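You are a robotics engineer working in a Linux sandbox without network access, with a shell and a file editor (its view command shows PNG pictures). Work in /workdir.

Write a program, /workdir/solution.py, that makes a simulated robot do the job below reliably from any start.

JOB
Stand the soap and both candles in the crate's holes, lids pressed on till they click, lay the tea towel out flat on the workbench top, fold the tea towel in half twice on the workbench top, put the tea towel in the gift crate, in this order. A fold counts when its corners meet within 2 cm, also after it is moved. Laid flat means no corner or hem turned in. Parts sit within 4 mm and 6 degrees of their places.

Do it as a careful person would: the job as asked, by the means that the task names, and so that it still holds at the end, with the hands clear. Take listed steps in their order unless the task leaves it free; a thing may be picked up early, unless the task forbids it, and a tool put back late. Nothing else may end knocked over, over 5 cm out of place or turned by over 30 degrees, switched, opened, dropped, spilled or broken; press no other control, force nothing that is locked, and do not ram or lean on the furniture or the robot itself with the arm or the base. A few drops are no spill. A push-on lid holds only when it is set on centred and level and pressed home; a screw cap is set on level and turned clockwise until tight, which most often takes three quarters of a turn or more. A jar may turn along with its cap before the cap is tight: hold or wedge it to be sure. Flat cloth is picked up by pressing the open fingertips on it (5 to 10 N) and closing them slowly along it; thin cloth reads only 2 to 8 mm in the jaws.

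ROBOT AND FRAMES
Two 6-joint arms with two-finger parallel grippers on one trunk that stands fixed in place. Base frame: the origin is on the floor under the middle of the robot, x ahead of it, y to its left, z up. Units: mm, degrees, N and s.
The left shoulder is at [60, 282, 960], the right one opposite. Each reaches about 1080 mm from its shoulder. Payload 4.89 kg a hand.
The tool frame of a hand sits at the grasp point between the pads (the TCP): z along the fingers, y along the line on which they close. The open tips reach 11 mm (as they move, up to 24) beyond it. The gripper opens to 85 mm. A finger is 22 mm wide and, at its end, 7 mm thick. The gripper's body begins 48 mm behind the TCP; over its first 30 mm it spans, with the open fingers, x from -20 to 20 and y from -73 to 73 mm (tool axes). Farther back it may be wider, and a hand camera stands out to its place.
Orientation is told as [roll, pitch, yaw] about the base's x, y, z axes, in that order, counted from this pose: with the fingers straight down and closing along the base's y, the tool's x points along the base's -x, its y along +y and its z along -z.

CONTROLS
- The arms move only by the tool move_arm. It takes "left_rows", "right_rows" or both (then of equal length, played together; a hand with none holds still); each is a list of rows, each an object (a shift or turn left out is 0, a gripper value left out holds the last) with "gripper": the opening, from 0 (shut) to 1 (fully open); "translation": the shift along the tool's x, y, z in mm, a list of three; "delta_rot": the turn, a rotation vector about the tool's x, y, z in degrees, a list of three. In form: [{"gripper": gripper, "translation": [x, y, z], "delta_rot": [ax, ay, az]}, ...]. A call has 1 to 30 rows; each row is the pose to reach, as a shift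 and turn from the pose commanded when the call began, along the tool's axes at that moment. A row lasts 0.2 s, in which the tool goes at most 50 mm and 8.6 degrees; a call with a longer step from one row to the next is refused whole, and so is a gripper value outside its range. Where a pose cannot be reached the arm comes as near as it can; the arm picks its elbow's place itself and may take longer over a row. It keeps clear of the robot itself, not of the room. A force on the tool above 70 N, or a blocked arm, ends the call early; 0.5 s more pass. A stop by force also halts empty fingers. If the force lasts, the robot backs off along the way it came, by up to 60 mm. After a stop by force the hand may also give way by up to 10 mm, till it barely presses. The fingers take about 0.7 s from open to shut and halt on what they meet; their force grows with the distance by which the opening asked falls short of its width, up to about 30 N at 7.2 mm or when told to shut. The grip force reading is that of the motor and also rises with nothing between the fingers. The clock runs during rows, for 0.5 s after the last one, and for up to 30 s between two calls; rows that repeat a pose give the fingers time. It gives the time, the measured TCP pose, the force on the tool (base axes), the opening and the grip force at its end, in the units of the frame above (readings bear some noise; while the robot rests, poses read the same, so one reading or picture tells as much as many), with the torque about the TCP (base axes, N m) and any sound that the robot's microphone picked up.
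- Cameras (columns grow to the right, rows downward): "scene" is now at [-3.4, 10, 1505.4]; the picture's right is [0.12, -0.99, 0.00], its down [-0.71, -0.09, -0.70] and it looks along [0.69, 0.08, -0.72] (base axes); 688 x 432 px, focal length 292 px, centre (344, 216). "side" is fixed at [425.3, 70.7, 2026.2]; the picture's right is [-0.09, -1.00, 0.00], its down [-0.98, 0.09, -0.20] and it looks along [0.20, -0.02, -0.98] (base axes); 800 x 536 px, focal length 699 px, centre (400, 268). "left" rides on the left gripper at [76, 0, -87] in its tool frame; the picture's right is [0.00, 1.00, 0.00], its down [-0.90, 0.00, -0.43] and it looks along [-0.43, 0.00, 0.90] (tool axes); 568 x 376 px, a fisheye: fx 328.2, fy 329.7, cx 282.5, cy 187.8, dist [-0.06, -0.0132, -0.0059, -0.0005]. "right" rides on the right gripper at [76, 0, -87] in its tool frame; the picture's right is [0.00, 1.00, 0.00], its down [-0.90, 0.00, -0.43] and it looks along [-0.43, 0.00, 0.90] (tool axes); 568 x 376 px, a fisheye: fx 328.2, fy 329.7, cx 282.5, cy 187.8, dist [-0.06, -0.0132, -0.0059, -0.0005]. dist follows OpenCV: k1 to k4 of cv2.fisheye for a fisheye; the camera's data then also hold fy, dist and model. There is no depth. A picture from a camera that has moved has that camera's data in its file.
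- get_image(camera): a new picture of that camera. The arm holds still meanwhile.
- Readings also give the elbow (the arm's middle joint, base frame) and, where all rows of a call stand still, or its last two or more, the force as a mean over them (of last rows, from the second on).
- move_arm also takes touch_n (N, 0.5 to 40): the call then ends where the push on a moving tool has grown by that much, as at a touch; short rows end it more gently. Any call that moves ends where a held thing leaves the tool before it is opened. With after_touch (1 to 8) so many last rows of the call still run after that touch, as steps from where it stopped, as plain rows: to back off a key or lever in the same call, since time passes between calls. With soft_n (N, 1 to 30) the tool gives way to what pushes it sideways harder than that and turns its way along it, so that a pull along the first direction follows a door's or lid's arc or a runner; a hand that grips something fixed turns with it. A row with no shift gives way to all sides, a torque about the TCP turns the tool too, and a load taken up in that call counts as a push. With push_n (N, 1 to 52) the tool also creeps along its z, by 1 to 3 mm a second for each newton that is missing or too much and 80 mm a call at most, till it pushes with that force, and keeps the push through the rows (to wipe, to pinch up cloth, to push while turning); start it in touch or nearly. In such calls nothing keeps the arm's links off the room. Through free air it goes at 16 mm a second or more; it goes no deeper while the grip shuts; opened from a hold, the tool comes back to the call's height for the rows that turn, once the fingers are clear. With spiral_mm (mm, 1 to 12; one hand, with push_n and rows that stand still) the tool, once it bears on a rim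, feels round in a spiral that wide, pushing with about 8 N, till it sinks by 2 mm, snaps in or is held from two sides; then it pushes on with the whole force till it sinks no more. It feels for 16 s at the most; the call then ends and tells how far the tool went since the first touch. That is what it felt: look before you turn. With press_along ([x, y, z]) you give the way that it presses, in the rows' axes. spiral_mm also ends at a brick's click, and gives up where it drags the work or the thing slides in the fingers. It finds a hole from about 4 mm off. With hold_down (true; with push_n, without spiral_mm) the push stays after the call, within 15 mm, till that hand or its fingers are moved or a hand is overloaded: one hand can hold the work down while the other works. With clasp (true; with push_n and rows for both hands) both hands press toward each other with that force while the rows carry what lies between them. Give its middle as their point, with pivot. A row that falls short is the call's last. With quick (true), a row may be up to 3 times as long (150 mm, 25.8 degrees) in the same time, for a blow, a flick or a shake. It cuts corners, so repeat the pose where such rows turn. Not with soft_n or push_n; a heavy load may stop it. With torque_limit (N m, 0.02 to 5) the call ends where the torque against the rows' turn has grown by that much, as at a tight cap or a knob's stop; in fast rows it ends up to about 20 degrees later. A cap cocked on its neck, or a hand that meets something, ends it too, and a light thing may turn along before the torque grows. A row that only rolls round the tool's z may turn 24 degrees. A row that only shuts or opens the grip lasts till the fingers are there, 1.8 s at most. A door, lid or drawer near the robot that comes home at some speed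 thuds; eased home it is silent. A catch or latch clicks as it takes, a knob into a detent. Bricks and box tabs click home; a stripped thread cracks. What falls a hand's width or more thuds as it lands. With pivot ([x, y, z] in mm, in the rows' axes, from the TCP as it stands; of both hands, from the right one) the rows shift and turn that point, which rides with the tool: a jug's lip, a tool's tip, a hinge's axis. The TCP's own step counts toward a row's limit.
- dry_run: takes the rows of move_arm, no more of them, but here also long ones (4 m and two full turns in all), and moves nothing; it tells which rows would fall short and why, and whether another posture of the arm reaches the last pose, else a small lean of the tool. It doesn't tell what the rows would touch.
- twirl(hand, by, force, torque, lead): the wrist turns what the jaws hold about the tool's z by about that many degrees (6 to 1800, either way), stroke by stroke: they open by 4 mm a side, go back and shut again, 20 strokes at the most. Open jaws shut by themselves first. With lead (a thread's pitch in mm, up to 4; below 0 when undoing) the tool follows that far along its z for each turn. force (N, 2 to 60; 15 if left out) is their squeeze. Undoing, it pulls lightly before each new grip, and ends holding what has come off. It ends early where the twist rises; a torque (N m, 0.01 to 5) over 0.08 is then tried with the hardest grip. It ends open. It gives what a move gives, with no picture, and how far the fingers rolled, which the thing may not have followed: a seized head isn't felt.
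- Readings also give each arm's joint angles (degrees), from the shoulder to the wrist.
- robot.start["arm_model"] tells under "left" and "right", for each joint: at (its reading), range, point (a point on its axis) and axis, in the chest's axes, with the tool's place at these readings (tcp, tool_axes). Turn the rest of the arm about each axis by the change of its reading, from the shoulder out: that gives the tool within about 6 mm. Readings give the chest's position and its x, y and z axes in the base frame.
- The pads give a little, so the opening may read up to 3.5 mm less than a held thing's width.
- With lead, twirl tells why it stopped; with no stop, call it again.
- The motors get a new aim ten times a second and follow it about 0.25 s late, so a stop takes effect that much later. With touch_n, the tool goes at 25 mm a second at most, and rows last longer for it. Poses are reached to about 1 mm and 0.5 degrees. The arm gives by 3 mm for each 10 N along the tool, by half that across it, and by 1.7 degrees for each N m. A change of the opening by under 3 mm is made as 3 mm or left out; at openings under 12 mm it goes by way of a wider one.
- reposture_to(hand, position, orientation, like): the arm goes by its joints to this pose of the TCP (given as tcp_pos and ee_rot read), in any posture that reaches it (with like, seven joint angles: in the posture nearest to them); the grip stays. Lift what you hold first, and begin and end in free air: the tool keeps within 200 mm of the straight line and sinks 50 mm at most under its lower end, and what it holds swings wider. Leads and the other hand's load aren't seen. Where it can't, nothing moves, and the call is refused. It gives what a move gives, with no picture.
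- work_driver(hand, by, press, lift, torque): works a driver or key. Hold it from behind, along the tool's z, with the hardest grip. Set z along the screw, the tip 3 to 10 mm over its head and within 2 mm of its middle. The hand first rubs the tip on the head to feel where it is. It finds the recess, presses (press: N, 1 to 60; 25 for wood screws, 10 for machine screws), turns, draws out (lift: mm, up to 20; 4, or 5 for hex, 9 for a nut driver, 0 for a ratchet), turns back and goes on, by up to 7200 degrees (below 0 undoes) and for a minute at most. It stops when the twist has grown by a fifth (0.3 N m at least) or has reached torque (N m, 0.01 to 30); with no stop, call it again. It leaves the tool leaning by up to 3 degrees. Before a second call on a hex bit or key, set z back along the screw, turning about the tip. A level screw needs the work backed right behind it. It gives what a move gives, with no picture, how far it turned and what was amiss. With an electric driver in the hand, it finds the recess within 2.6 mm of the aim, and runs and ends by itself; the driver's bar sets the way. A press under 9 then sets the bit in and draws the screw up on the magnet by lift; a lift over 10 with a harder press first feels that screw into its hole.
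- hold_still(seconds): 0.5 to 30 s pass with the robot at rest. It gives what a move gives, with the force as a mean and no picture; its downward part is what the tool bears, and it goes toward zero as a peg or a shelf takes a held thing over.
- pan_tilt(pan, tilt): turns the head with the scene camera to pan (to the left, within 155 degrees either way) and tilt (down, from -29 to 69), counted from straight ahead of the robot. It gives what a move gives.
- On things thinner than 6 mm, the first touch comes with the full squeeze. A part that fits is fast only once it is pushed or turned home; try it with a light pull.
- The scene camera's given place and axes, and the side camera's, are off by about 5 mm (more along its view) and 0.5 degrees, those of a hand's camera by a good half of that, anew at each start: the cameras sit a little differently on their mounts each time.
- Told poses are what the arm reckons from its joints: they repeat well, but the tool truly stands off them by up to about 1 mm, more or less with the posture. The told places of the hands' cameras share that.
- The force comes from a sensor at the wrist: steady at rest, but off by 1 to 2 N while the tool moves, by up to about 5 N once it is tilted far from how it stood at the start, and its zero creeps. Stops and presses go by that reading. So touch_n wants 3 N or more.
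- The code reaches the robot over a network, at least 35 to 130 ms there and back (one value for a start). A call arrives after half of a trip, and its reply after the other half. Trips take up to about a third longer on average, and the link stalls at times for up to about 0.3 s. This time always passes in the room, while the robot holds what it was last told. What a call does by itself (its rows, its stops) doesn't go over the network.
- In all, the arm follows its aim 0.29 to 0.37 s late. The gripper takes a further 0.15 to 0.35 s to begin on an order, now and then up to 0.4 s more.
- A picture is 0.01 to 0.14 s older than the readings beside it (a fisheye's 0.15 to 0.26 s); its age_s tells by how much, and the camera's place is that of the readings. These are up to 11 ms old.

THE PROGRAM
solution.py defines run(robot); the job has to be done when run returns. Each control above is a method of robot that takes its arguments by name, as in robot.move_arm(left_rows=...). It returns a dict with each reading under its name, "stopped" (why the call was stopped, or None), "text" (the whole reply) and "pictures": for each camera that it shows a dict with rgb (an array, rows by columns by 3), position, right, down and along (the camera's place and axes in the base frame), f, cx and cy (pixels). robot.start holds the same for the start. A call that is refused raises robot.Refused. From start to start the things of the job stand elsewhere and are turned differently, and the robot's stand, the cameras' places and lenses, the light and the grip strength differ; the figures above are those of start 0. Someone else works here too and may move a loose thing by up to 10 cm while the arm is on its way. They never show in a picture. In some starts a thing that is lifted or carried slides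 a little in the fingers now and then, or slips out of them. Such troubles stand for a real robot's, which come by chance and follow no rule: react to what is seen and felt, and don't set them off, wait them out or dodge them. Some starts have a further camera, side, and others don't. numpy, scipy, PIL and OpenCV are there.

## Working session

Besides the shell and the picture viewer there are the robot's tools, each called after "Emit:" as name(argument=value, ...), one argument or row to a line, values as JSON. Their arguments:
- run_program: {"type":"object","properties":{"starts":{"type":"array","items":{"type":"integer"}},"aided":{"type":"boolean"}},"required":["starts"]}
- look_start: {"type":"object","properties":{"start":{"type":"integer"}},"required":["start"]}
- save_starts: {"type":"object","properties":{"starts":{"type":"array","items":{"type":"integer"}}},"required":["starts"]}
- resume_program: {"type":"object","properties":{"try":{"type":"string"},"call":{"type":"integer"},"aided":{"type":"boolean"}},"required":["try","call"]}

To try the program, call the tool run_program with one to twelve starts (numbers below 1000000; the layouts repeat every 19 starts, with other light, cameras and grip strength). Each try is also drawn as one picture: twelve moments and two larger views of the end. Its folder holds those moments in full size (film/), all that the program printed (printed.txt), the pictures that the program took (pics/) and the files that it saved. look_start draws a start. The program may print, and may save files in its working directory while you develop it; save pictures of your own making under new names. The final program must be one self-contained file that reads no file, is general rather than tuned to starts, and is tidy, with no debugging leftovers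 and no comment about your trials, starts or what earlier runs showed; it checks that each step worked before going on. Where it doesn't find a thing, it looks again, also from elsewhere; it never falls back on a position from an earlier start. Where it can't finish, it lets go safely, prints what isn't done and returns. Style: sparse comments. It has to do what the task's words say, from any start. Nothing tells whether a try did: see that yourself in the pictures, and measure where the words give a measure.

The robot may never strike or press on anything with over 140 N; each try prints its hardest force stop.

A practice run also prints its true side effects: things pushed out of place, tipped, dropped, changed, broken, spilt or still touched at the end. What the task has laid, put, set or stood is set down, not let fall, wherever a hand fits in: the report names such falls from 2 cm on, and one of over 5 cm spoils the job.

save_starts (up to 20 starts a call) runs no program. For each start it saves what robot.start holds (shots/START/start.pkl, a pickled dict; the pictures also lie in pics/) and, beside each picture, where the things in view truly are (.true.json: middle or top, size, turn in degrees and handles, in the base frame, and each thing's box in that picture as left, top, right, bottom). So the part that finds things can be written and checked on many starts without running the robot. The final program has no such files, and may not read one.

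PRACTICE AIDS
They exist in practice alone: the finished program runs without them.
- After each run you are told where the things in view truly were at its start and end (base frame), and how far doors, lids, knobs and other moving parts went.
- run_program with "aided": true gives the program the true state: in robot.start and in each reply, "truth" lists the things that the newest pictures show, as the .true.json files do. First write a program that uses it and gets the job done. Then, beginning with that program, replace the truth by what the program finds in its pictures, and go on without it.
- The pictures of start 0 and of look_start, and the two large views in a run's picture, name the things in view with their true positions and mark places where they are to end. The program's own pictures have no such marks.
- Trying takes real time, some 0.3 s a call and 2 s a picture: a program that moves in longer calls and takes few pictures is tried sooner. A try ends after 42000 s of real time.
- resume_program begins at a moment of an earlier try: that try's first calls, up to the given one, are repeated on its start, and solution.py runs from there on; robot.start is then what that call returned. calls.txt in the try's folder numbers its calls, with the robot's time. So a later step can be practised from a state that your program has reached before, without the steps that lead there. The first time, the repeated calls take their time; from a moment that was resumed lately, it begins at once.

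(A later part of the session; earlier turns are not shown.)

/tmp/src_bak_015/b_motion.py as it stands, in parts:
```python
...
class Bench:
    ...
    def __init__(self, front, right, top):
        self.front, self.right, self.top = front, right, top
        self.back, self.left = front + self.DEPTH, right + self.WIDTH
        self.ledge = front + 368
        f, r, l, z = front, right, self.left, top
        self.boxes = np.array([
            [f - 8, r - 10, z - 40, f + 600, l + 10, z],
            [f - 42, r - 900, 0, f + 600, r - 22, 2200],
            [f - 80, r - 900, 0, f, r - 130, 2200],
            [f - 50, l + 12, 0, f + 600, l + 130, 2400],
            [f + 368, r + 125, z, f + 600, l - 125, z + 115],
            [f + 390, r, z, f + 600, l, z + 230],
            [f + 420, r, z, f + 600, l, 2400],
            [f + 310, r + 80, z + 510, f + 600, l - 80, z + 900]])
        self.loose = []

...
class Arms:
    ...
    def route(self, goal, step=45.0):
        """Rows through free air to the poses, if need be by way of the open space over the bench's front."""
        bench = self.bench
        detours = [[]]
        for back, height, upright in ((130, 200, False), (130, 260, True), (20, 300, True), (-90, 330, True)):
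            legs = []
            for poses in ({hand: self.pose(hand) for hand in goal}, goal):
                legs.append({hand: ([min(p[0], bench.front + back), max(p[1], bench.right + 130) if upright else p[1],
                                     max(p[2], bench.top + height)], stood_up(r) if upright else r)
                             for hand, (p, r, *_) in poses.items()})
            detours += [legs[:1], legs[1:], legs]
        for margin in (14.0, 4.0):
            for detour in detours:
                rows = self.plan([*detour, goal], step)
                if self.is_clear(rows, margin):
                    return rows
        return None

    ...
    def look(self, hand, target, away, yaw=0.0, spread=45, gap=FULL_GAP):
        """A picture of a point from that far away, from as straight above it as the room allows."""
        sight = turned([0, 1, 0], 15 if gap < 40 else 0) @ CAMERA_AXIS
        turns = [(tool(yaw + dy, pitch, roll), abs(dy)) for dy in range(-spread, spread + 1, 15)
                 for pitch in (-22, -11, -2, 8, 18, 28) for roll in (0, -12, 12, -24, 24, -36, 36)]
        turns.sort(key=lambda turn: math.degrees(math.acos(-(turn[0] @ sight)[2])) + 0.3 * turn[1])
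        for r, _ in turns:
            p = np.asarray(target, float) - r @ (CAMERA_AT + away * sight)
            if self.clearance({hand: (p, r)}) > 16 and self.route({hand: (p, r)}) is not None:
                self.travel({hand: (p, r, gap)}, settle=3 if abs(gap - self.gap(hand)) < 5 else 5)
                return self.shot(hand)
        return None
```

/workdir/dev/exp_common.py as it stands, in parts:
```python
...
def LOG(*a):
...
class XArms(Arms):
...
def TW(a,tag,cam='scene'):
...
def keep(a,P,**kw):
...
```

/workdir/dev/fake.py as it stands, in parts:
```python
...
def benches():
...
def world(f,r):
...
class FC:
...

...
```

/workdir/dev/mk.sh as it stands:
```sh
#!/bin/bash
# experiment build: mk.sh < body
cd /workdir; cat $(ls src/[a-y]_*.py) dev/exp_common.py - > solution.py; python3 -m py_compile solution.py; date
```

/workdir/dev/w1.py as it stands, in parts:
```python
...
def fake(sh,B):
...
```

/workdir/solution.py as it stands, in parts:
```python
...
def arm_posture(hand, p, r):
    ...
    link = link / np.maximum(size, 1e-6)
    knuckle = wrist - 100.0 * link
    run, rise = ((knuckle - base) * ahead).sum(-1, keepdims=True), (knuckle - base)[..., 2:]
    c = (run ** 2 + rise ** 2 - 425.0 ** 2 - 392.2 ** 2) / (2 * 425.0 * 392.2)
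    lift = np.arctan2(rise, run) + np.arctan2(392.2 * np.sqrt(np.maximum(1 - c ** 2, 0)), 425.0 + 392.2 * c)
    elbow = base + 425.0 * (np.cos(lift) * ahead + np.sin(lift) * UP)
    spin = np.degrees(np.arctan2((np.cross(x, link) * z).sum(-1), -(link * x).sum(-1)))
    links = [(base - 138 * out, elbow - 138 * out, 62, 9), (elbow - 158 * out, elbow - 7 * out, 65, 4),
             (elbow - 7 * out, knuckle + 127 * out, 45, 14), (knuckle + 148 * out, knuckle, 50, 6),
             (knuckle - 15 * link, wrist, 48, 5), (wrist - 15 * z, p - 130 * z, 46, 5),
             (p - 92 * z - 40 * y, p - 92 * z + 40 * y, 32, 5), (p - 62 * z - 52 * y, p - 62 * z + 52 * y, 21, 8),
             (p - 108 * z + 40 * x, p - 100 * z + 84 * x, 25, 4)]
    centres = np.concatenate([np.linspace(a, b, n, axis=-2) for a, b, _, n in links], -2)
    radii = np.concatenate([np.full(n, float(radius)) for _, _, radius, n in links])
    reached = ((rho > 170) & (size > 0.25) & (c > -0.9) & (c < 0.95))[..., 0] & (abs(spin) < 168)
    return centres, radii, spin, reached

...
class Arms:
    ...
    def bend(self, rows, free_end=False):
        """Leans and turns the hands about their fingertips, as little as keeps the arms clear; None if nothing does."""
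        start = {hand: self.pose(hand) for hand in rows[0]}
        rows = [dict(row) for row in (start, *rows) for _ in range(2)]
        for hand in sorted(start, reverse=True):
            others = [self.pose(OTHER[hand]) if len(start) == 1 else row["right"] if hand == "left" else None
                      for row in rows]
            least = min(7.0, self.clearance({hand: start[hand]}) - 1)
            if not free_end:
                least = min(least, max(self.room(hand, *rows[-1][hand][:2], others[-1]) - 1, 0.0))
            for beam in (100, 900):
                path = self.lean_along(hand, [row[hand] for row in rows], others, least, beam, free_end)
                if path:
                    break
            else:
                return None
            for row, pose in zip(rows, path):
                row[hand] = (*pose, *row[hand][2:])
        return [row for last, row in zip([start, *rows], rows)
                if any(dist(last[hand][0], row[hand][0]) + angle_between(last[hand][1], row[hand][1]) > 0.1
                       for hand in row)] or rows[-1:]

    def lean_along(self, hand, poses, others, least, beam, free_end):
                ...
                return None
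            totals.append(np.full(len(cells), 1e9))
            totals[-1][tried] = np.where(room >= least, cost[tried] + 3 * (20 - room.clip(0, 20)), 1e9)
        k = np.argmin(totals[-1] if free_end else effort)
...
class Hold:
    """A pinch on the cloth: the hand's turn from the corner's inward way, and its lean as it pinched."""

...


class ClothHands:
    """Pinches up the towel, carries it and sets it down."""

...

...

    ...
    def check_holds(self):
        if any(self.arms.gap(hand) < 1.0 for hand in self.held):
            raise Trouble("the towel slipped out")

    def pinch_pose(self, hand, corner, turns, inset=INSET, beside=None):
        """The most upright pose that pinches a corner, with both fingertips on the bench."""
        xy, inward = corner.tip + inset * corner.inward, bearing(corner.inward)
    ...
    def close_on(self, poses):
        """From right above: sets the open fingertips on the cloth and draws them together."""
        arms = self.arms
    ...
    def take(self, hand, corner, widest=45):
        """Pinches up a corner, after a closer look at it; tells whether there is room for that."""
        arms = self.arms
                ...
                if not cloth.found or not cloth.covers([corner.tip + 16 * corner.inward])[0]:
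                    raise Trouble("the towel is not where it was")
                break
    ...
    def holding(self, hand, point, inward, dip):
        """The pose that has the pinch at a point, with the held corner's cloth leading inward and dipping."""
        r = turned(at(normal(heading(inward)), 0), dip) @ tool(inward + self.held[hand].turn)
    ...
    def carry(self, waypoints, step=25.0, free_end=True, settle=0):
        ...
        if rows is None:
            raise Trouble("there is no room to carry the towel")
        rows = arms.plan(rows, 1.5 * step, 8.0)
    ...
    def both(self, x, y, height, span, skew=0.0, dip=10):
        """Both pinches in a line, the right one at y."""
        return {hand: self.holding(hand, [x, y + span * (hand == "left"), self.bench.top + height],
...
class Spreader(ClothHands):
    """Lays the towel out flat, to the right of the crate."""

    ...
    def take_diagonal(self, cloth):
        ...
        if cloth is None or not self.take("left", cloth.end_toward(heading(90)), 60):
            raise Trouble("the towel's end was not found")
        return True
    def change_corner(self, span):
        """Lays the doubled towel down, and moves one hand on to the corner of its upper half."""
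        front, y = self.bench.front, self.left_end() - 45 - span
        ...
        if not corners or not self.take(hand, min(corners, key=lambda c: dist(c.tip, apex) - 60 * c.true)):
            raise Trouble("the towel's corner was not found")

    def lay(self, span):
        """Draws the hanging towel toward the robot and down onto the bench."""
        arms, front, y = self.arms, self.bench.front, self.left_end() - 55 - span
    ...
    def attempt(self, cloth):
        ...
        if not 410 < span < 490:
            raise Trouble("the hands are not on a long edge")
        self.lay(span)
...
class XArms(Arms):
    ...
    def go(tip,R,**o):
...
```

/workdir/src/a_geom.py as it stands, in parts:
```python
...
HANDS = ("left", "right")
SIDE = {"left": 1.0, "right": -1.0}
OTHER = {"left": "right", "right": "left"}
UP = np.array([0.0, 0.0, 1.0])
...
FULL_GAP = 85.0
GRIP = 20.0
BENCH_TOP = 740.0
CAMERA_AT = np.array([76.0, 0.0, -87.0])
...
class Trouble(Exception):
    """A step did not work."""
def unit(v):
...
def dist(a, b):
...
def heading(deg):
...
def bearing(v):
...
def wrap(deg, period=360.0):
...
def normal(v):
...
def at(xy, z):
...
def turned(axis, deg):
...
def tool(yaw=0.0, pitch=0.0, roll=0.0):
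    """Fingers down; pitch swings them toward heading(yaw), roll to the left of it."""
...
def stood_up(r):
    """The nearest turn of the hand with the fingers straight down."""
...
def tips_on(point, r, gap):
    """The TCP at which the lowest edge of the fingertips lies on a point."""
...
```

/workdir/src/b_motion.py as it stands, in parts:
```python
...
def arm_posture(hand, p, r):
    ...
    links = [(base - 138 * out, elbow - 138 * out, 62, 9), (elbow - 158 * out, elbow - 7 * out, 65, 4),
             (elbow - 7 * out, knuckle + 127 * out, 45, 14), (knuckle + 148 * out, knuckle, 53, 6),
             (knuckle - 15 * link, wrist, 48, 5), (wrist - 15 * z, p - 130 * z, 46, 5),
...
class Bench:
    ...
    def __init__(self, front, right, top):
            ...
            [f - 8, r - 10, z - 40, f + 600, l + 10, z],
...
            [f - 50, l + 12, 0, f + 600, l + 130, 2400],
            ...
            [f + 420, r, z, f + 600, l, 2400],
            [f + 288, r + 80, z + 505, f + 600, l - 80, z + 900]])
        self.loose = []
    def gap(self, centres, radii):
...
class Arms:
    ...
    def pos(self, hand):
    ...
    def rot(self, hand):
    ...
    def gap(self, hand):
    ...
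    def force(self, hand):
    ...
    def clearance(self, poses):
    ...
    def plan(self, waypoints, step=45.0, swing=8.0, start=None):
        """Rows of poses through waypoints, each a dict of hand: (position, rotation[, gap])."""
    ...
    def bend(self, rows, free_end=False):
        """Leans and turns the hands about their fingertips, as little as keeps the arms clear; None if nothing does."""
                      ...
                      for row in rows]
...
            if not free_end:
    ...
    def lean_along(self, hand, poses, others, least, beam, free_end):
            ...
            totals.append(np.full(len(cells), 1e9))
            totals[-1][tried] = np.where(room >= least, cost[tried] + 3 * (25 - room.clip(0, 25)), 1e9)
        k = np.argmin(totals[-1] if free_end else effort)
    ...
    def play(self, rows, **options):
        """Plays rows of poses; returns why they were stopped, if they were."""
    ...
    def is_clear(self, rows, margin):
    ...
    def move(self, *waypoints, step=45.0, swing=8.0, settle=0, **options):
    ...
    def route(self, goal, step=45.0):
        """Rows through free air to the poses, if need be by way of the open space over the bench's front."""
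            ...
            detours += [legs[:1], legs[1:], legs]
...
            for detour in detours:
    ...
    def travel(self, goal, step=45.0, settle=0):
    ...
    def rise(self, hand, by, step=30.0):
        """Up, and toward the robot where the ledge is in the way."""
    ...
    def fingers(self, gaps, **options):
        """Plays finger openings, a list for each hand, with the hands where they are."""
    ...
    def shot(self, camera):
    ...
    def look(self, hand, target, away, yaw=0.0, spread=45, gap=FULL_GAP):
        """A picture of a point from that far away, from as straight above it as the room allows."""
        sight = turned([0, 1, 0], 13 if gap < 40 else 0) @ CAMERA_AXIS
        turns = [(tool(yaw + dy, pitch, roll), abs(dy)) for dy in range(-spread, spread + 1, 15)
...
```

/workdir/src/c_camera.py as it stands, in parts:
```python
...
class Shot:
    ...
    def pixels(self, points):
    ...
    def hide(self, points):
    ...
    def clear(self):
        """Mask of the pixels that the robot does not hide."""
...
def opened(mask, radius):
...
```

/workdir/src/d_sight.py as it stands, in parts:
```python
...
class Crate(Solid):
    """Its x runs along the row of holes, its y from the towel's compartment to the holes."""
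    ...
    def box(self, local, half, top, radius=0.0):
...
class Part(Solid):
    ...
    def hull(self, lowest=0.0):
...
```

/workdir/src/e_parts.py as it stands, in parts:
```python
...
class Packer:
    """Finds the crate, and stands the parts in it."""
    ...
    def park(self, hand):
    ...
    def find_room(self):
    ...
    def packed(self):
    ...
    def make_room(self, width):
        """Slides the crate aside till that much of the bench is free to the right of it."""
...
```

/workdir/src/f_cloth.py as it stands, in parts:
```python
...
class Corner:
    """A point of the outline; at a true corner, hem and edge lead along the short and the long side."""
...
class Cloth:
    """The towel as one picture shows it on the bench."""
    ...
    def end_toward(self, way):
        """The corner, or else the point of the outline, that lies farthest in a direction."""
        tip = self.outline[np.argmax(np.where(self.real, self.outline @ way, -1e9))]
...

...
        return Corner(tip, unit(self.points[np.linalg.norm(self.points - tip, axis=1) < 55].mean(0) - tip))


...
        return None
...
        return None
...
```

```bash
cd /workdir && python3 - <<'E'
s=open('src/b_motion.py').read()
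s=s.replace("[f - 42, r - 900, 0, f + 600, r - 22, 2200],\n            [f - 80, r - 900, 0, f, r - 130, 2200],","[f - 54, r - 900, 0, f + 600, r - 25, 2200],\n            [f - 85, r - 900, 0, f, r - 150, 2200],")
s=s.replace("[f + 310, r + 80, z + 510, f + 600, l - 80, z + 900]","[f + 288, r + 80, z + 505, f + 600, l - 80, z + 900]")
s=s.replace("(knuckle + 148 * out, knuckle, 50, 6),","(knuckle + 148 * out, knuckle, 53, 6),")
s=s.replace("least = min(7.0, self.clearance({hand: start[hand]}) - 1)","least = min(11.0, self.clearance({hand: start[hand]}) - 1)")
s=s.replace("3 * (20 - room.clip(0, 20))","3 * (25 - room.clip(0, 25))")
s=s.replace("for margin in (14.0, 4.0):","for margin in (16.0, 9.0):")
s=s.replace("turned([0, 1, 0], 15 if gap < 40 else 0)","turned([0, 1, 0], 13 if gap < 40 else 0)")
open('src/b_motion.py','w').write(s)

s=open('src/f_cloth.py').read()
s=s.replace('''        tip = self.outline[np.argmax(np.where(self.real, self.outline @ way, -1e9))]
        for corner in self.corners:
            if corner.true and (tip - corner.tip) @ way < 25:
                return corner
        return Corner(tip, unit(self.points[np.linalg.norm(self.points - tip, axis=1) < 55].mean(0) - tip))
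''','''        tip = self.outline[np.argmax(np.where(self.real, self.outline @ way, -1e9))]
        return next((c for c in self.corners if c.true and dist(c.tip, tip) < 15), self.rim_at(tip))

    def rim_at(self, tip):
        return Corner(tip, unit(self.points[np.linalg.norm(self.points - tip, axis=1) < 55].mean(0) - tip))


def hanging_end(shot, bench, grip):
    """The lowest point of the towel that hangs from a grip, seen against the wardrobe and the bench."""
    x, z = np.meshgrid(grip[0] + np.arange(-140, 140, 2.0), np.arange(bench.top + 6, grip[2] - 150, 2.0))
    points = np.dstack([x, np.full_like(x, grip[1]), z])
    uv = shot.pixels(points).astype(np.float32)
    ray = points - shot.origin
    reach = np.minimum((bench.right - 25 - grip[1]) / ray[..., 1], (bench.top - z) / np.minimum(ray[..., 2], -1e-6))
    behind = x + reach * ray[..., 0]
    seen = ((cv2.remap(shot.clear().astype(np.uint8), uv, None, cv2.INTER_NEAREST) > 0)
            & (behind > bench.front) & (behind < bench.ledge))
    _, g, b = np.moveaxis(np.log(cv2.blur(cv2.remap(shot.rgb, uv, None, cv2.INTER_LINEAR), (3, 3)) + 6.0), -1, 0)
    if seen.sum() < 3000:
        return None
    white, wood = np.percentile((g - b)[seen], [1.5, 70])
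    labels, count = ndimage.label(opened(seen & (g - b < white + 0.45 * (wood - white)), 1))
    if not count or wood - white < 0.12:
        return None
    towel = points[labels == 1 + np.argmax(np.bincount(labels.ravel())[1:])]
    return towel[np.argmin(towel[:, 2])]
''')
open('src/f_cloth.py','w').write(s)
E
cat > src/g_towel.py <<'E'
# ---------------------------------------------------------------- handling the towel

PINCH = 55.0
INSET = 38.0


class Hold:
    """A pinch on the cloth: the hand's turn from the corner's inward way, and its lean as it pinched."""

    def __init__(self, corner, turn, pitch):
        self.corner, self.turn, self.pitch = corner, turn, pitch


class ClothHands:
    """Pinches up the towel, carries it and sets it down."""

    def __init__(self, arms, packer):
        self.arms, self.packer, self.bench = arms, packer, arms.bench
        self.held = {}

    def left_end(self):
        return min(self.packer.crate.rim()[0][:, 1].min(), self.bench.right + 700)

    def cloth_in(self, shot):
        if shot is None:
            return None
        rim = self.packer.crate.box((0, 0), (160, 160), 0).rim(40)[0]
        shot.hide([at(xy, z) for xy in rim for z in (BENCH_TOP, Crate.RIM + 5)])
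        for part in self.packer.packed():
            shot.hide(part.hull())
        cloth = Cloth(shot, self.bench)
        return cloth if cloth.found else None

    def see(self, hand, xy, away, yaw=0.0, spread=45):
        return self.cloth_in(self.arms.look(hand, at(xy, self.bench.top), away, yaw, spread, gap=0.0))

    def check_holds(self):
        if any(self.arms.gap(hand) < 1.0 for hand in self.held):
            raise Trouble("the towel slipped out")

    def pinch_pose(self, hand, corner, turns, inset=INSET, beside=None):
        """The most upright pose that pinches a corner, with both fingertips on the bench."""
        xy, inward = corner.tip + inset * corner.inward, bearing(corner.inward)
        options = sorted((abs(wrap(turn, 180)) + 0.25 * abs(wrap(turn - wrap(turn, 180))) + 0.7 * abs(pitch), turn, pitch)
                         for turn in turns for pitch in (0, 10, -10, 20, -20, 30, -30, 40, -40))
        r = np.array([tool(inward + turn, pitch) for _, turn, pitch in options])
        p = np.array([tips_on(at(xy, self.bench.top + 3), each, PINCH) for each in r])
        other = (beside or {}).get(OTHER[hand], self.arms.pose(OTHER[hand]))
        room = np.minimum(*(self.arms.room(hand, p + lift * UP, r, other) for lift in (-6, 60)))
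        for k in np.flatnonzero(room > 12)[:6]:
            if self.arms.route({hand: (p[k] + 60 * UP, r[k])}) is not None:
                return p[k], r[k], Hold(corner, *options[k][1:])
        return None

    def close_on(self, poses):
        """From right above: sets the open fingertips on the cloth and draws them together."""
        arms = self.arms
        arms.move({hand: (p + 6 * UP, r) for hand, (p, r, _) in poses.items()}, step=15)
        arms.fingers({hand: [PINCH] * 4 + list(np.linspace(PINCH, 0, 9)[1:]) for hand in poses}, push_n=7)
        LOG("pinched", {hand: arms.gap(hand) for hand in poses})
        self.held.update({hand: hold for hand, (_, _, hold) in poses.items()})
        self.check_holds()

    def take(self, hand, corner, widest=45):
        """Pinches up a corner, after a closer look at it; tells whether there is room for that."""
        arms = self.arms
        turns = [turn + flip for turn in range(-widest, widest + 1, 15) for flip in (0, 180)]
        for _ in range(3):
            pose = self.pinch_pose(hand, corner, turns)
            if pose is None:
                LOG("no pose", corner.tip - [self.bench.front, self.bench.right], corner.inward)
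                return False
            p, r, hold = pose
            arms.travel({hand: (p + 60 * UP, r, PINCH)}, settle=3)
            cloth = self.cloth_in(arms.shot(hand))
            if cloth is None:
                raise Trouble("the towel is not where it was")
            near = [c for c in cloth.corners if c.true and dist(c.tip, corner.tip) < 25 and c.inward @ corner.inward > 0.5]
            LOG("take", hand, corner.tip - [self.bench.front, self.bench.right], corner.true, hold.turn, hold.pitch, [(c.tip - corner.tip).round().tolist() for c in near])
            if not near:
                if np.linalg.norm(cloth.outline[cloth.real] - corner.tip, axis=1).min(initial=99) > 30:
                    raise Trouble("the towel is not where it was")
                break
            exact = dist(near[0].tip, corner.tip) < 4 and near[0].inward @ corner.inward > 0.97
            corner = hold.corner = near[0]
            if exact:
                break
        self.close_on({hand: pose})
        return True

    def grip(self, hand):
        return self.arms.pos(hand) + GRIP * self.arms.rot(hand)[:, 2]

    def holding(self, hand, point, inward, dip):
        """The pose that has the pinch at a point, with the held corner's cloth leading inward and dipping."""
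        r = turned(at(normal(heading(inward)), 0), dip) @ tool(inward + self.held[hand].turn)
        return np.asarray(point, float) - GRIP * r[:, 2], r

    def carry(self, waypoints, step=25.0, free_end=True, settle=0):
        arms = self.arms
        rows = arms.bend(arms.plan(waypoints, step, 7.0), free_end)
        if rows is None:
            raise Trouble("there is no room to carry the towel")
        rows = arms.plan(rows, 1.5 * step, 8.0)
        stopped = arms.play(rows + rows[-1:] * settle)
        if stopped:
            raise Trouble(stopped)
        self.check_holds()

    def both(self, x, y, height, span, skew=0.0, dip=10):
        """Both pinches in a line, the right one at y."""
        return {hand: self.holding(hand, [x, y + span * (hand == "left"), self.bench.top + height],
                                   -SIDE[hand] * (90 - skew), dip) for hand in HANDS}

    def shake(self, times):
        poses = {hand: self.arms.pose(hand) for hand in self.held}
        rows = [{hand: (p + lift * UP, r) for hand, (p, r) in poses.items()} for lift in [40, -40] * times + [0] * 5]
        if self.arms.is_clear(rows, 8.0):
            self.arms.play(rows, quick=True)
        self.check_holds()

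    def put_down(self, *hands):
        """Lowers what the hands hold onto the bench, well away from its front edge, and lets go."""
        arms, bench = self.arms, self.bench
        for hand in hands:
            if arms.gap(hand) < 1.0 and hand in self.held:
                self.let_go(hand)
        hands = [hand for hand in hands if hand in self.held]
        if not hands:
            return
        grips = {hand: self.grip(hand) for hand in hands}
        if max(grip[2] for grip in grips.values()) > bench.top + 30:
            spots = {hand: [np.clip(grip[0], bench.front + 220, bench.front + 300),
                            np.clip(grip[1], bench.right + 100, self.left_end() - 50)] for hand, grip in grips.items()}
            self.carry([{hand: (at(spots[hand], z) - GRIP * r[:, 2], r) for hand in hands
                         for z, r in [(grips[hand][2], arms.rot(hand)) if high else
                                      (bench.top + 20, stood_up(arms.rot(hand)))]} for high in (True, False)])
        self.let_go(*hands)

    def let_go(self, *hands):
        self.arms.fingers({hand: [15.0, 30.0, 45.0, 45.0] for hand in hands})
        for hand in hands:
            self.held.pop(hand, None)
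            self.arms.rise(hand, 80, 20)


class Spreader(ClothHands):
    """Lays the towel out flat, to the right of the crate."""

    def survey(self):
        self.packer.park("left")
        return self.see("right", [self.bench.front + 165, self.left_end() - 320], 520, spread=15)

    def take_any(self, cloth, attempt):
        """Gets the right hand on a true corner, or else on some end; draws the heap out if it lies too near the side."""
        corners = sorted((c for c in cloth.corners if c.true), key=lambda c: c.tip[0])
        if attempt % 3 < 2 and corners and self.take("right", corners[attempt % 3 % len(corners)], 90):
            return True
        rim = cloth.outline[cloth.real][::30]
        spots = [cloth.rim_at(tip) for tip in rim[np.argsort(-rim @ heading(90 + 25 * (attempt % 3)))][:8]]
        if cloth.middle[1] > self.bench.right + 200:
            return any(self.take("right", spot, 90) for spot in spots)
        for hand, spot in ((hand, spot) for hand in ("right", "left") for spot in spots):
            self.packer.park(OTHER[hand])
            if self.take(hand, spot, 90):
                r = self.arms.rot(hand)
                self.carry([{hand: (at(xy, self.bench.top + z) - GRIP * r[:, 2], r)} for xy, z in (
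                    (self.grip(hand), 25), ([self.bench.front + 220, self.bench.right + 430], 25))], 20)
                self.let_go(hand)
                break
        return False

    def hang(self):
        """Hangs the towel from the right hand; gives how far it hangs down."""
        arms, bench = self.arms, self.bench
        arms.rise("right", 50, 20)
        top = np.array([bench.front + 175, bench.right + 330, bench.top + 570])
        half = at((self.grip("right") + top) / 2, bench.top + 240)
        self.carry([{"right": self.holding("right", point, 90, 40)} for point in (half, top)], 30)
        self.shake(3)
        for yaw, pitch in ((-88, 52), (-80, 52), (-88, 40), (-75, 40)):
            r = tool(yaw, pitch)
            p = at(top[:2] - 370 * heading(yaw), bench.top + 270) - r @ CAMERA_AT
            if arms.clearance({"left": (p, r)}) > 15 and arms.route({"left": (p, r)}) is not None:
                arms.travel({"left": (p, r, FULL_GAP)}, settle=4)
                end = hanging_end(arms.shot("left"), bench, top)
                TW(arms, "hang")
                LOG("end", None if end is None else end - [bench.front, bench.right, bench.top])
                self.packer.park("left")
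                self.check_holds()
                if end is not None:
                    return top[2] - end[2]
        raise Trouble("the hanging towel was not seen")

    def trail(self, length):
        """Drags the hanging towel's lowest corner over the bench, so that it comes to lie open."""
        bench = self.bench
        x, y = bench.front + 175, self.left_end() - 80
        self.carry([{"right": self.holding("right", [x, y, bench.top + length + 40], 90, 40)}], 20, settle=5)
        self.carry([{"right": self.holding("right", [x, to, bench.top + length - down], 90, 40)}
                    for to, down in ((y - 60, 20), (y - 150, 80), (y - 260, 110), (bench.right + 140, 115))], 22)
        TW(self.arms, "trail")
        return np.array([x, bench.right + 330])

    def take_diagonal(self):
        """From any hold of the right hand to a hand on each of two opposite corners."""
        for _ in range(3):
            length = self.hang()
            end = self.trail(length)
            hand = "left" if length > 455 else "right"
            if hand == "right":
                self.put_down("right")
            cloth = self.see(hand, end, 360)
            if cloth is None or not self.take(hand, cloth.end_toward(heading(90)), 60):
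                raise Trouble("the towel's end was not found")
            if hand == "left":
                return
        raise Trouble("no corner of the towel was caught")

    def stretch(self):
        """Lifts both held corners and draws them apart till the cloth stays taut; gives the span."""
        arms, bench = self.arms, self.bench
        span = np.clip(dist(*map(self.grip, HANDS)), 370, 410) - 20
        for hand in HANDS:
            if arms.pos(hand)[2] < bench.top + 60:
                arms.rise(hand, 40, 20)
        self.carry([self.both(bench.front + 170, bench.right + 200, 350, span)], settle=2)
        way, last = unit(self.grip("left") - self.grip("right")), 0.0
        for _ in range(4):
            p, r = arms.pose("left")
            taut = arms.move({"left": (p + (585 - dist(*map(self.grip, HANDS))) * way, r)}, step=4, touch_n=5)
            span = dist(*map(self.grip, HANDS))
            LOG("span", span, bool(taut), [arms.force(hand).round().tolist() for hand in HANDS], [arms.gap(h) for h in HANDS])
            if not taut:
                raise Trouble("the towel slipped out")
            arms.move({"left": (arms.pos("left") - 16 * way, r)})
            self.shake(2)
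            if span < last + 8 or span > 520:
                break
            last = span
        return span

    def change_corner(self, span):
        """Lays the doubled towel down, and moves one hand on to the corner of its upper half."""
        front, y = self.bench.front, self.left_end() - 20 - span
        self.carry([self.both(front + x, y + aside, height, span - 18)
                    for x, aside, height in ((50, 60, 320), (60, 40, 240), (160, 0, 150), (300, 0, 60))], 22)
        TW(self.arms, "laid")
        known = [(hold.corner, hand) for hand, hold in self.held.items() if hold.corner.true]
        hand = "left" if known and normal(known[0][0].inward) @ known[0][0].edge > 0 else "right"
        LOG("known", [(h, bool(normal(c.inward) @ c.edge > 0)) for c, h in known])
        self.put_down(hand)
        apex = np.array([front + 110, y + span / 2 + SIDE[hand] * 105])
        cloth = self.see(hand, apex + [20, 0], 330)
        corners = [c for c in (cloth.corners if cloth else []) if dist(c.tip, apex) < 100 and c.inward[0] > 0.3]
        LOG("apex", hand, [((c.tip - apex).round().tolist(), c.true) for c in corners])
        if not corners or not self.take(hand, min(corners, key=lambda c: dist(c.tip, apex) - 60 * c.true)):
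            raise Trouble("the towel's corner was not found")

    def lay(self, span):
        """Draws the hanging towel toward the robot and down onto the bench."""
        arms, front, y = self.arms, self.bench.front, self.left_end() - 50 - span
        self.carry([self.both(front + 335, y, 315, span - 14)], 15, settle=5)
        TW(arms, "before")
        self.carry([self.both(front + x, y, height, span - 11, skew, dip) for x, height, skew, dip in (
            (325, 275, 10, 10), (200, 165, 30, 10), (100, 60, 45, 10), (55, 20, 45, 0), (42, 9, 45, 0))], 18)
        TW(arms, "down")
        arms.fingers({hand: [0.0] * 3 + list(np.linspace(0, PINCH, 7)[1:]) for hand in HANDS}, push_n=3)
        self.held.clear()
        for hand in HANDS:
            arms.rise(hand, 70, 20)
        TW(arms, "flat")

    def attempt(self, cloth, attempt):
        if not self.take_any(cloth, attempt):
            return False
        self.take_diagonal()
        span = self.stretch()
        TW(self.arms, "diag")
        if span > 485:
            self.change_corner(span)
            span = self.stretch()
        LOG("HELD", {h: (v.turn, v.pitch) for h, v in self.held.items()}, span)
        if not 400 < span < 490:
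            raise Trouble("the hands are not on a long edge")
        self.lay(span)
        return True
E
python3 - <<'E'
s=open('/workdir/dev/fake.py').read()
s+='''
def _ex(s,cs):
    s.corners=cs; s.outline=np.array([c.tip+d for c in cs for d in ([0,0],[40,60],[90,100],[150,110])]).repeat(30,0); s.real=np.ones(len(s.outline),bool); s.middle=s.outline.mean(0) if cs else 0
FC.__init__=_ex
FC.rim_at=lambda s,t:Corner(t,heading(-80))
'''
open('/workdir/dev/fake.py','w').write(s)
E
cat > dev/f1.py <<'E'
from fake import *
import traceback,time
rng=np.random.default_rng(0)
for f,r in benches()[int(sys.argv[1])::2]:
  for k,(x,y,inw) in enumerate(((40,104,0),(103,28,0),(128,45,-10))):
    B,a,P=world(f,r); T=Spreader(a,P); left=k%2==0
    c0=corner(B,x,y,inw,left); a.taut=[535,460,460]
    seq=[FC([corner(B,180,310,-90+rng.uniform(-35,35))]),FC([corner(B,110,460 if left else 250,rng.uniform(-20,20))])]
    cur=[FC([c0])]
    T.cloth_in=lambda sh:cur[0]
    g['hanging_end']=lambda sh,b,top:top-[0,0,500]
    def see(hand,xy,away,yaw=0,spread=45):
        assert a.look(hand,at(xy,740),away,yaw,spread,gap=0), 'no look'
        cur[0]=seq.pop(0); return cur[0]
    T.see=see; t=time.time()
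    try:
        P.park('right'); res='ok' if T.attempt(FC([c0]),0) else 'shifted'
        seq.append(None); T.survey()
    except Exception as e:
        res=str(e)+' @'+' '.join('%s:%d'%(q.name,q.lineno) for q in traceback.extract_tb(e.__traceback__)[1:-1])
    print(f,r,k,res,'least %.0f rows %d  %.1fs'%(a.least,a.rows,time.time()-t),flush=True)
E
cat > dev/par.sh <<'E'
export OMP_NUM_THREADS=1 OPENBLAS_NUM_THREADS=1; (timeout 500 python3 $1 0 > /tmp/a0.txt 2>&1 &  timeout 500 python3 $1 1 > /tmp/a1.txt 2>&1; wait); cat /tmp/a0.txt /tmp/a1.txt | sort | cut -c1-170
E
bash dev/par.sh dev/f1.py
```

```text
418 -380 0 ok least 12 rows 466  2.8s
418 -380 1 shifted least 15 rows 74  0.9s
418 -380 2 shifted least 11 rows 72  0.9s
418 -430 0 ok least 12 rows 459  2.8s
418 -430 1 shifted least 18 rows 69  0.9s
418 -430 2 ok least 12 rows 466  3.3s
418 -480 0 ok least 18 rows 455  2.8s
418 -480 1 ok least 13 rows 462  2.8s
418 -480 2 ok least 14 rows 461  3.0s
418 -530 0 ok least 18 rows 446  2.8s
418 -530 1 ok least 17 rows 453  2.7s
418 -530 2 ok least 15 rows 453  2.9s
418 -580 0 ok least 19 rows 452  2.7s
418 -580 1 ok least 18 rows 455  2.8s
418 -580 2 ok least 14 rows 459  2.8s
468 -380 0 ok least 16 rows 467  2.7s
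468 -380 1 shifted least 14 rows 72  0.9s
468 -380 2 shifted least 19 rows 72  0.9s
468 -480 0 ok least 18 rows 458  2.7s
468 -480 1 ok least 13 rows 467  2.8s
468 -480 2 ok least 13 rows 462  2.9s
468 -530 0 ok least 18 rows 448  2.7s
468 -530 1 ok least 17 rows 452  2.7s
468 -530 2 ok least 16 rows 455  2.7s
518 -380 0 ok least 18 rows 465  2.7s
518 -380 1 shifted least 18 rows 75  0.9s
518 -380 2 shifted least 17 rows 73  0.9s
518 -480 0 ok least 16 rows 458  2.7s
518 -480 1 ok least 13 rows 462  2.8s
518 -480 2 ok least 13 rows 464  3.8s
568 -480 0 ok least 13 rows 459  2.9s
568 -480 1 ok least 13 rows 470  3.2s
568 -480 2 ok least 13 rows 468  2.9s
568 -530 0 ok least 21 rows 461  2.8s
568 -530 1 ok least 17 rows 469  2.8s
568 -530 2 ok least 19 rows 466  2.8s
```

```bash
cd /workdir && bash dev/mk.sh <<'E'
@guarded
def run(robot):
    a=XArms(robot); P=Packer(a)
    P.find_room(); B=a.bench
    P.make_room(640); P.park('left')
    LOG('STATE',keep(a,P))
    T=Spreader(a,P)
    for n in range(3):
        try:
            c=T.survey()
            TW(a,'start'); LOG([(k.tip-[B.front,B.right]).round().tolist() for k in c.corners if k.true])
            if T.attempt(c,n): break
        except Trouble:
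            TW(a,'trouble')
            if T.held: T.put_down(*T.held)
    c=T.survey(); LOG('END',c.area,[((k.tip-[B.front,B.right]).round().tolist(),k.true) for k in c.corners])
E
```

```text
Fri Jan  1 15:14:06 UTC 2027
```

Emit:
run_program(
  starts=[0,17,4,8,14,11],
  aided=true,
)

```text
start 0: the program ran to its end; ended at 452 s after 195 calls; force stops 0; side effects: none; picture: runs/019_start0/film.png
truly, at the start (base frame, mm): green potted candle middle [751.0, 101.0, 770.0], turned 78.0 degrees; green potted candle middle [788.0, 281.0, 770.0], turned 78.0 degrees; purple soap bar middle [796.0, 186.0, 770.0], turned 86.0 degrees; wooden candle lid middle [850.0, 103.0, 756.0], turned 78.0 degrees; wooden candle lid middle [879.0, 240.0, 756.0], turned 78.0 degrees; tea towel middle [767.0, -413.0, 762.0], its own corners [[737.0, -435.0, 741.0], [875.0, -393.0, 741.0], [761.0, -353.0, 772.0], [607.0, -426.0, 741.0]], 18% lying open; workbench top top [798.0, 60.0, 740.0], turned -90.0 degrees; gift crate top [815.0, 182.0, 746.0], turned 78.0 degrees; gift crate middle [781.0, 189.0, 756.0], turned 78.0 degrees; candle pyramid leaflet middle [1001.0, 280.0, 991.0], turned -90.0 degrees; yellow baby t-shirt middle [828.0, 550.0, 763.0], its own corners (two of the hem, then the upper outer ends) [[884.0, 501.0, 775.0], [732.0, 500.0, 742.0], [814.0, 646.0, 741.0], [903.0, 518.0, 767.0]], the middle of its top edge [895.0, 505.0, 742.0], 25% lying open
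truly, at the end (base frame, mm): green potted candle middle [757.0, 177.0, 770.0], turned 83.0 degrees; green potted candle middle [779.0, 360.0, 770.0], turned 83.0 degrees; purple soap bar middle [795.0, 265.0, 770.0], turned 91.0 degrees; wooden candle lid middle [856.0, 188.0, 756.0], turned 83.0 degrees; wooden candle lid middle [873.0, 327.0, 756.0], turned 83.0 degrees; tea towel middle [804.0, -135.0, 756.0], its own corners [[754.0, 74.0, 741.0], [871.0, -248.0, 747.0], [774.0, -361.0, 747.0], [778.0, 69.0, 748.0]], 27% lying open; workbench top top [798.0, 60.0, 740.0], turned -90.0 degrees; gift crate top [815.0, 263.0, 746.0], turned 83.0 degrees; ribbon rack leaflet middle [1001.0, -160.0, 991.0], turned -90.0 degrees; gift crate middle [780.0, 267.0, 756.0], turned 83.0 degrees

start 17: the program ran to its end; ended at 184 s after 89 calls; force stops 0; side effects: none; picture: runs/019_start17/film.png
truly, at the start (base frame, mm): green potted candle middle [629.0, 197.0, 770.0], turned -48.0 degrees; green potted candle middle [753.0, 60.0, 770.0], turned -48.0 degrees; purple soap bar middle [671.0, 111.0, 770.0], turned -40.0 degrees; wooden candle lid middle [572.0, 116.0, 756.0], turned -48.0 degrees; wooden candle lid middle [666.0, 12.0, 756.0], turned -48.0 degrees; tea towel middle [715.0, -431.0, 765.0], its own corners [[697.0, -460.0, 741.0], [823.0, -387.0, 741.0], [679.0, -371.0, 772.0], [578.0, -487.0, 741.0]], 17% lying open; workbench top top [698.0, 60.0, 740.0], turned -90.0 degrees; gift crate top [656.0, 97.0, 746.0], turned -48.0 degrees; candle pyramid leaflet middle [901.0, 280.0, 991.0], turned -90.0 degrees; gift crate middle [682.0, 121.0, 756.0], turned -48.0 degrees; ribbon rack leaflet middle [901.0, -160.0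, 991.0], turned -90.0 degrees; yellow baby t-shirt middle [728.0, 550.0, 763.0], its own corners (two of the hem, then the upper outer ends) [[784.0, 501.0, 775.0], [632.0, 500.0, 742.0], [714.0, 646.0, 741.0], [803.0, 518.0, 767.0]], the middle of its top edge [795.0, 505.0, 742.0], 25% lying open
truly, at the end (base frame, mm): green potted candle middle [686.0, 368.0, 770.0], turned -86.0 degrees; green potted candle middle [699.0, 185.0, 770.0], turned -86.0 degrees; purple soap bar middle [666.0, 275.0, 770.0], turned -78.0 degrees; wooden candle lid middle [591.0, 340.0, 756.0], turned -86.0 degrees; wooden candle lid middle [601.0, 200.0, 756.0], turned -86.0 degrees; tea towel middle [733.0, -163.0, 745.0], its own corners [[576.0, -276.0, 753.0], [782.0, 111.0, 744.0], [571.0, -68.0, 741.0], [813.0, -432.0, 742.0]], 55% lying open; workbench top top [698.0, 60.0, 740.0], turned -90.0 degrees; gift crate top [646.0, 273.0, 746.0], turned -86.0 degrees; ribbon rack leaflet middle [901.0, -160.0, 991.0], turned -90.0 degrees

start 4: the program ran to its end; ended at 289 s after 124 calls; force stops 0; side effects: none; picture: runs/019_start4/film.png
truly, at the start (base frame, mm): green potted candle middle [699.0, 239.0, 770.0], turned 86.0 degrees; green potted candle middle [710.0, 422.0, 770.0], turned 86.0 degrees; purple soap bar middle [731.0, 329.0, 770.0], turned 94.0 degrees; wooden candle lid middle [797.0, 255.0, 756.0], turned 86.0 degrees; wooden candle lid middle [805.0, 394.0, 756.0], turned 86.0 degrees; tea towel middle [789.0, -335.0, 765.0], its own corners [[757.0, -355.0, 741.0], [900.0, -317.0, 741.0], [785.0, -273.0, 769.0], [633.0, -347.0, 741.0]], 18% lying open; workbench top top [748.0, 110.0, 740.0], turned -90.0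 degrees; gift crate top [751.0, 328.0, 746.0], turned 86.0 degrees; gift crate middle [716.0, 330.0, 756.0], turned 86.0 degrees; candle pyramid leaflet middle [951.0, 330.0, 991.0], turned -90.0 degrees; ribbon rack leaflet middle [951.0, -110.0, 991.0], turned -90.0 degrees; yellow baby t-shirt middle [778.0, 600.0, 763.0], its own corners (two of the hem, then the upper outer ends) [[834.0, 551.0, 775.0], [682.0, 550.0, 742.0], [764.0, 696.0, 741.0], [853.0, 568.0, 767.0]], the middle of its top edge [845.0, 555.0, 742.0], 25% lying open
truly, at the end (base frame, mm): green potted candle middle [699.0, 239.0, 770.0], turned 86.0 degrees; green potted candle middle [710.0, 422.0, 770.0], turned 86.0 degrees; purple soap bar middle [731.0, 329.0, 770.0], turned 94.0 degrees; wooden candle lid middle [797.0, 255.0, 756.0], turned 86.0 degrees; wooden candle lid middle [805.0, 394.0, 756.0], turned 86.0 degrees; tea towel middle [751.0, -85.0, 752.0], its own corners [[752.0, 134.0, 741.0], [734.0, -305.0, 741.0], [747.0, -297.0, 741.0], [742.0, 54.0, 741.0]], 30% lying open; workbench top top [748.0, 110.0, 740.0], turned -90.0 degrees; gift crate top [751.0, 328.0, 746.0], turned 86.0 degrees; ribbon rack leaflet middle [951.0, -110.0, 991.0], turned -90.0 degrees; gift crate middle [716.0, 330.0, 756.0], turned 86.0 degrees

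start 8: the program ran to its end; ended at 376 s after 159 calls; force stops 0; side effects: none; picture: runs/019_start8/film.png
truly, at the start (base frame, mm): green potted candle middle [639.0, 136.0, 770.0], turned 31.0 degrees; green potted candle middle [797.0, 230.0, 770.0], turned 31.0 degrees; purple soap bar middle [732.0, 160.0, 770.0], turned 39.0 degrees; wooden candle lid middle [708.0, 64.0, 756.0], turned 31.0 degrees; wooden candle lid middle [828.0, 136.0, 756.0], turned 31.0 degrees; tea towel middle [735.0, -319.0, 765.0], its own corners [[729.0, -353.0, 741.0], [817.0, -234.0, 741.0], [690.0, -274.0, 768.0], [614.0, -427.0, 741.0]], 19% lying open; workbench top top [748.0, 110.0, 740.0], turned -90.0 degrees; gift crate top [742.0, 143.0, 746.0], turned 31.0 degrees; candle pyramid leaflet middle [951.0, 330.0, 991.0], turned -90.0 degrees; gift crate middle [724.0, 173.0, 756.0], turned 31.0 degrees; ribbon rack leaflet middle [951.0, -110.0, 991.0], turned -90.0 degrees
truly, at the end (base frame, mm): green potted candle middle [633.0, 323.0, 770.0], turned 5.0 degrees; green potted candle middle [816.0, 341.0, 770.0], turned 5.0 degrees; purple soap bar middle [727.0, 305.0, 770.0], turned 13.0 degrees; wooden candle lid middle [664.0, 229.0, 756.0], turned 5.0 degrees; wooden candle lid middle [803.0, 242.0, 756.0], turned 5.0 degrees; tea towel middle [797.0, -118.0, 747.0], its own corners [[655.0, -238.0, 748.0], [864.0, 145.0, 741.0], [615.0, -22.0, 741.0], [848.0, -361.0, 795.0]], 54% lying open; workbench top top [748.0, 110.0, 740.0], turned -90.0 degrees; gift crate top [729.0, 285.0, 746.0], turned 5.0 degrees; ribbon rack leaflet middle [951.0, -110.0, 991.0], turned -90.0 degrees; gift crate middle [726.0, 320.0, 756.0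], turned 5.0 degrees

start 14: the program ran to its end; ended at 357 s after 144 calls; force stops 0; side effects: none; picture: runs/019_start14/film.png
truly, at the start (base frame, mm): green potted candle middle [626.0, 171.0, 770.0], turned 86.0 degrees; green potted candle middle [638.0, 354.0, 770.0], turned 86.0 degrees; purple soap bar middle [659.0, 261.0, 770.0], turned 94.0 degrees; wooden candle lid middle [724.0, 186.0, 756.0], turned 86.0 degrees; wooden candle lid middle [734.0, 326.0, 756.0], turned 86.0 degrees; tea towel middle [684.0, -299.0, 765.0], its own corners [[678.0, -331.0, 741.0], [769.0, -223.0, 741.0], [653.0, -237.0, 763.0], [548.0, -383.0, 741.0]], 18% lying open; workbench top top [648.0, 160.0, 740.0], turned -90.0 degrees; gift crate top [679.0, 259.0, 746.0], turned 86.0 degrees; ribbon rack leaflet middle [851.0, -60.0, 991.0], turned -90.0 degrees; gift crate middle [644.0, 262.0, 756.0], turned 86.0 degrees; candle pyramid leaflet middle [851.0, 380.0, 991.0], turned -90.0 degrees
truly, at the end (base frame, mm): green potted candle middle [626.0, 280.0, 770.0], turned 86.0 degrees; green potted candle middle [638.0, 464.0, 770.0], turned 86.0 degrees; purple soap bar middle [659.0, 370.0, 770.0], turned 94.0 degrees; wooden candle lid middle [724.0, 296.0, 756.0], turned 86.0 degrees; wooden candle lid middle [733.0, 436.0, 756.0], turned 86.0 degrees; tea towel middle [578.0, -60.0, 744.0], its own corners [[446.0, 173.0, 741.0], [474.0, -274.0, 743.0], [693.0, -307.0, 741.0], [711.0, 161.0, 741.0]], 81% lying open; workbench top top [648.0, 160.0, 740.0], turned -90.0 degrees; gift crate top [679.0, 369.0, 746.0], turned 86.0 degrees; ribbon rack leaflet middle [851.0, -60.0, 991.0], turned -90.0 degrees; gift crate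 middle [644.0, 371.0, 756.0], turned 86.0 degrees

start 11: the program ran to its end; ended at 224 s after 88 calls; force stops 0; side effects: none; picture: runs/019_start11/film.png
truly, at the start (base frame, mm): green potted candle middle [662.0, 322.0, 770.0], turned 78.0 degrees; green potted candle middle [701.0, 501.0, 770.0], turned 78.0 degrees; purple soap bar middle [708.0, 406.0, 770.0], turned 86.0 degrees; wooden candle lid middle [761.0, 322.0, 756.0], turned 78.0 degrees; wooden candle lid middle [791.0, 459.0, 756.0], turned 78.0 degrees; tea towel middle [721.0, -302.0, 763.0], its own corners [[705.0, -324.0, 741.0], [830.0, -252.0, 741.0], [686.0, -243.0, 775.0], [571.0, -351.0, 741.0]], 19% lying open; workbench top top [697.0, 210.0, 740.0], turned -90.0 degrees; gift crate top [727.0, 402.0, 746.0], turned 78.0 degrees; gift crate middle [693.0, 409.0, 756.0], turned 78.0 degrees; candle pyramid leaflet middle [901.0, 430.0, 991.0], turned -90.0 degrees; yellow baby t-shirt middle [728.0, 700.0, 763.0], its own corners (two of the hem, then the upper outer ends) [[784.0, 652.0, 775.0], [632.0, 650.0, 742.0], [714.0, 796.0, 741.0], [803.0, 669.0, 767.0]], the middle of its top edge [794.0, 655.0, 742.0], 25% lying open; ribbon rack leaflet middle [901.0, -10.0, 991.0], turned -90.0 degrees
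truly, at the end (base frame, mm): green potted candle middle [669.0, 330.0, 770.0], turned 83.0 degrees; green potted candle middle [692.0, 512.0, 770.0], turned 83.0 degrees; purple soap bar middle [707.0, 417.0, 770.0], turned 91.0 degrees; wooden candle lid middle [768.0, 339.0, 756.0], turned 83.0 degrees; wooden candle lid middle [786.0, 478.0, 756.0], turned 83.0 degrees; tea towel middle [580.0, -53.0, 745.0], its own corners [[762.0, 124.0, 749.0], [550.0, -228.0, 741.0], [622.0, -232.0, 742.0], [514.0, 207.0, 748.0]], 60% lying open; workbench top top [697.0, 210.0, 740.0], turned -90.0 degrees; gift crate top [727.0, 415.0, 746.0], turned 83.0 degrees; ribbon rack leaflet middle [901.0, -10.0, 991.0], turned -90.0 degrees; gift crate middle [692.0, 419.0, 756.0], turned 83.0 degrees
```

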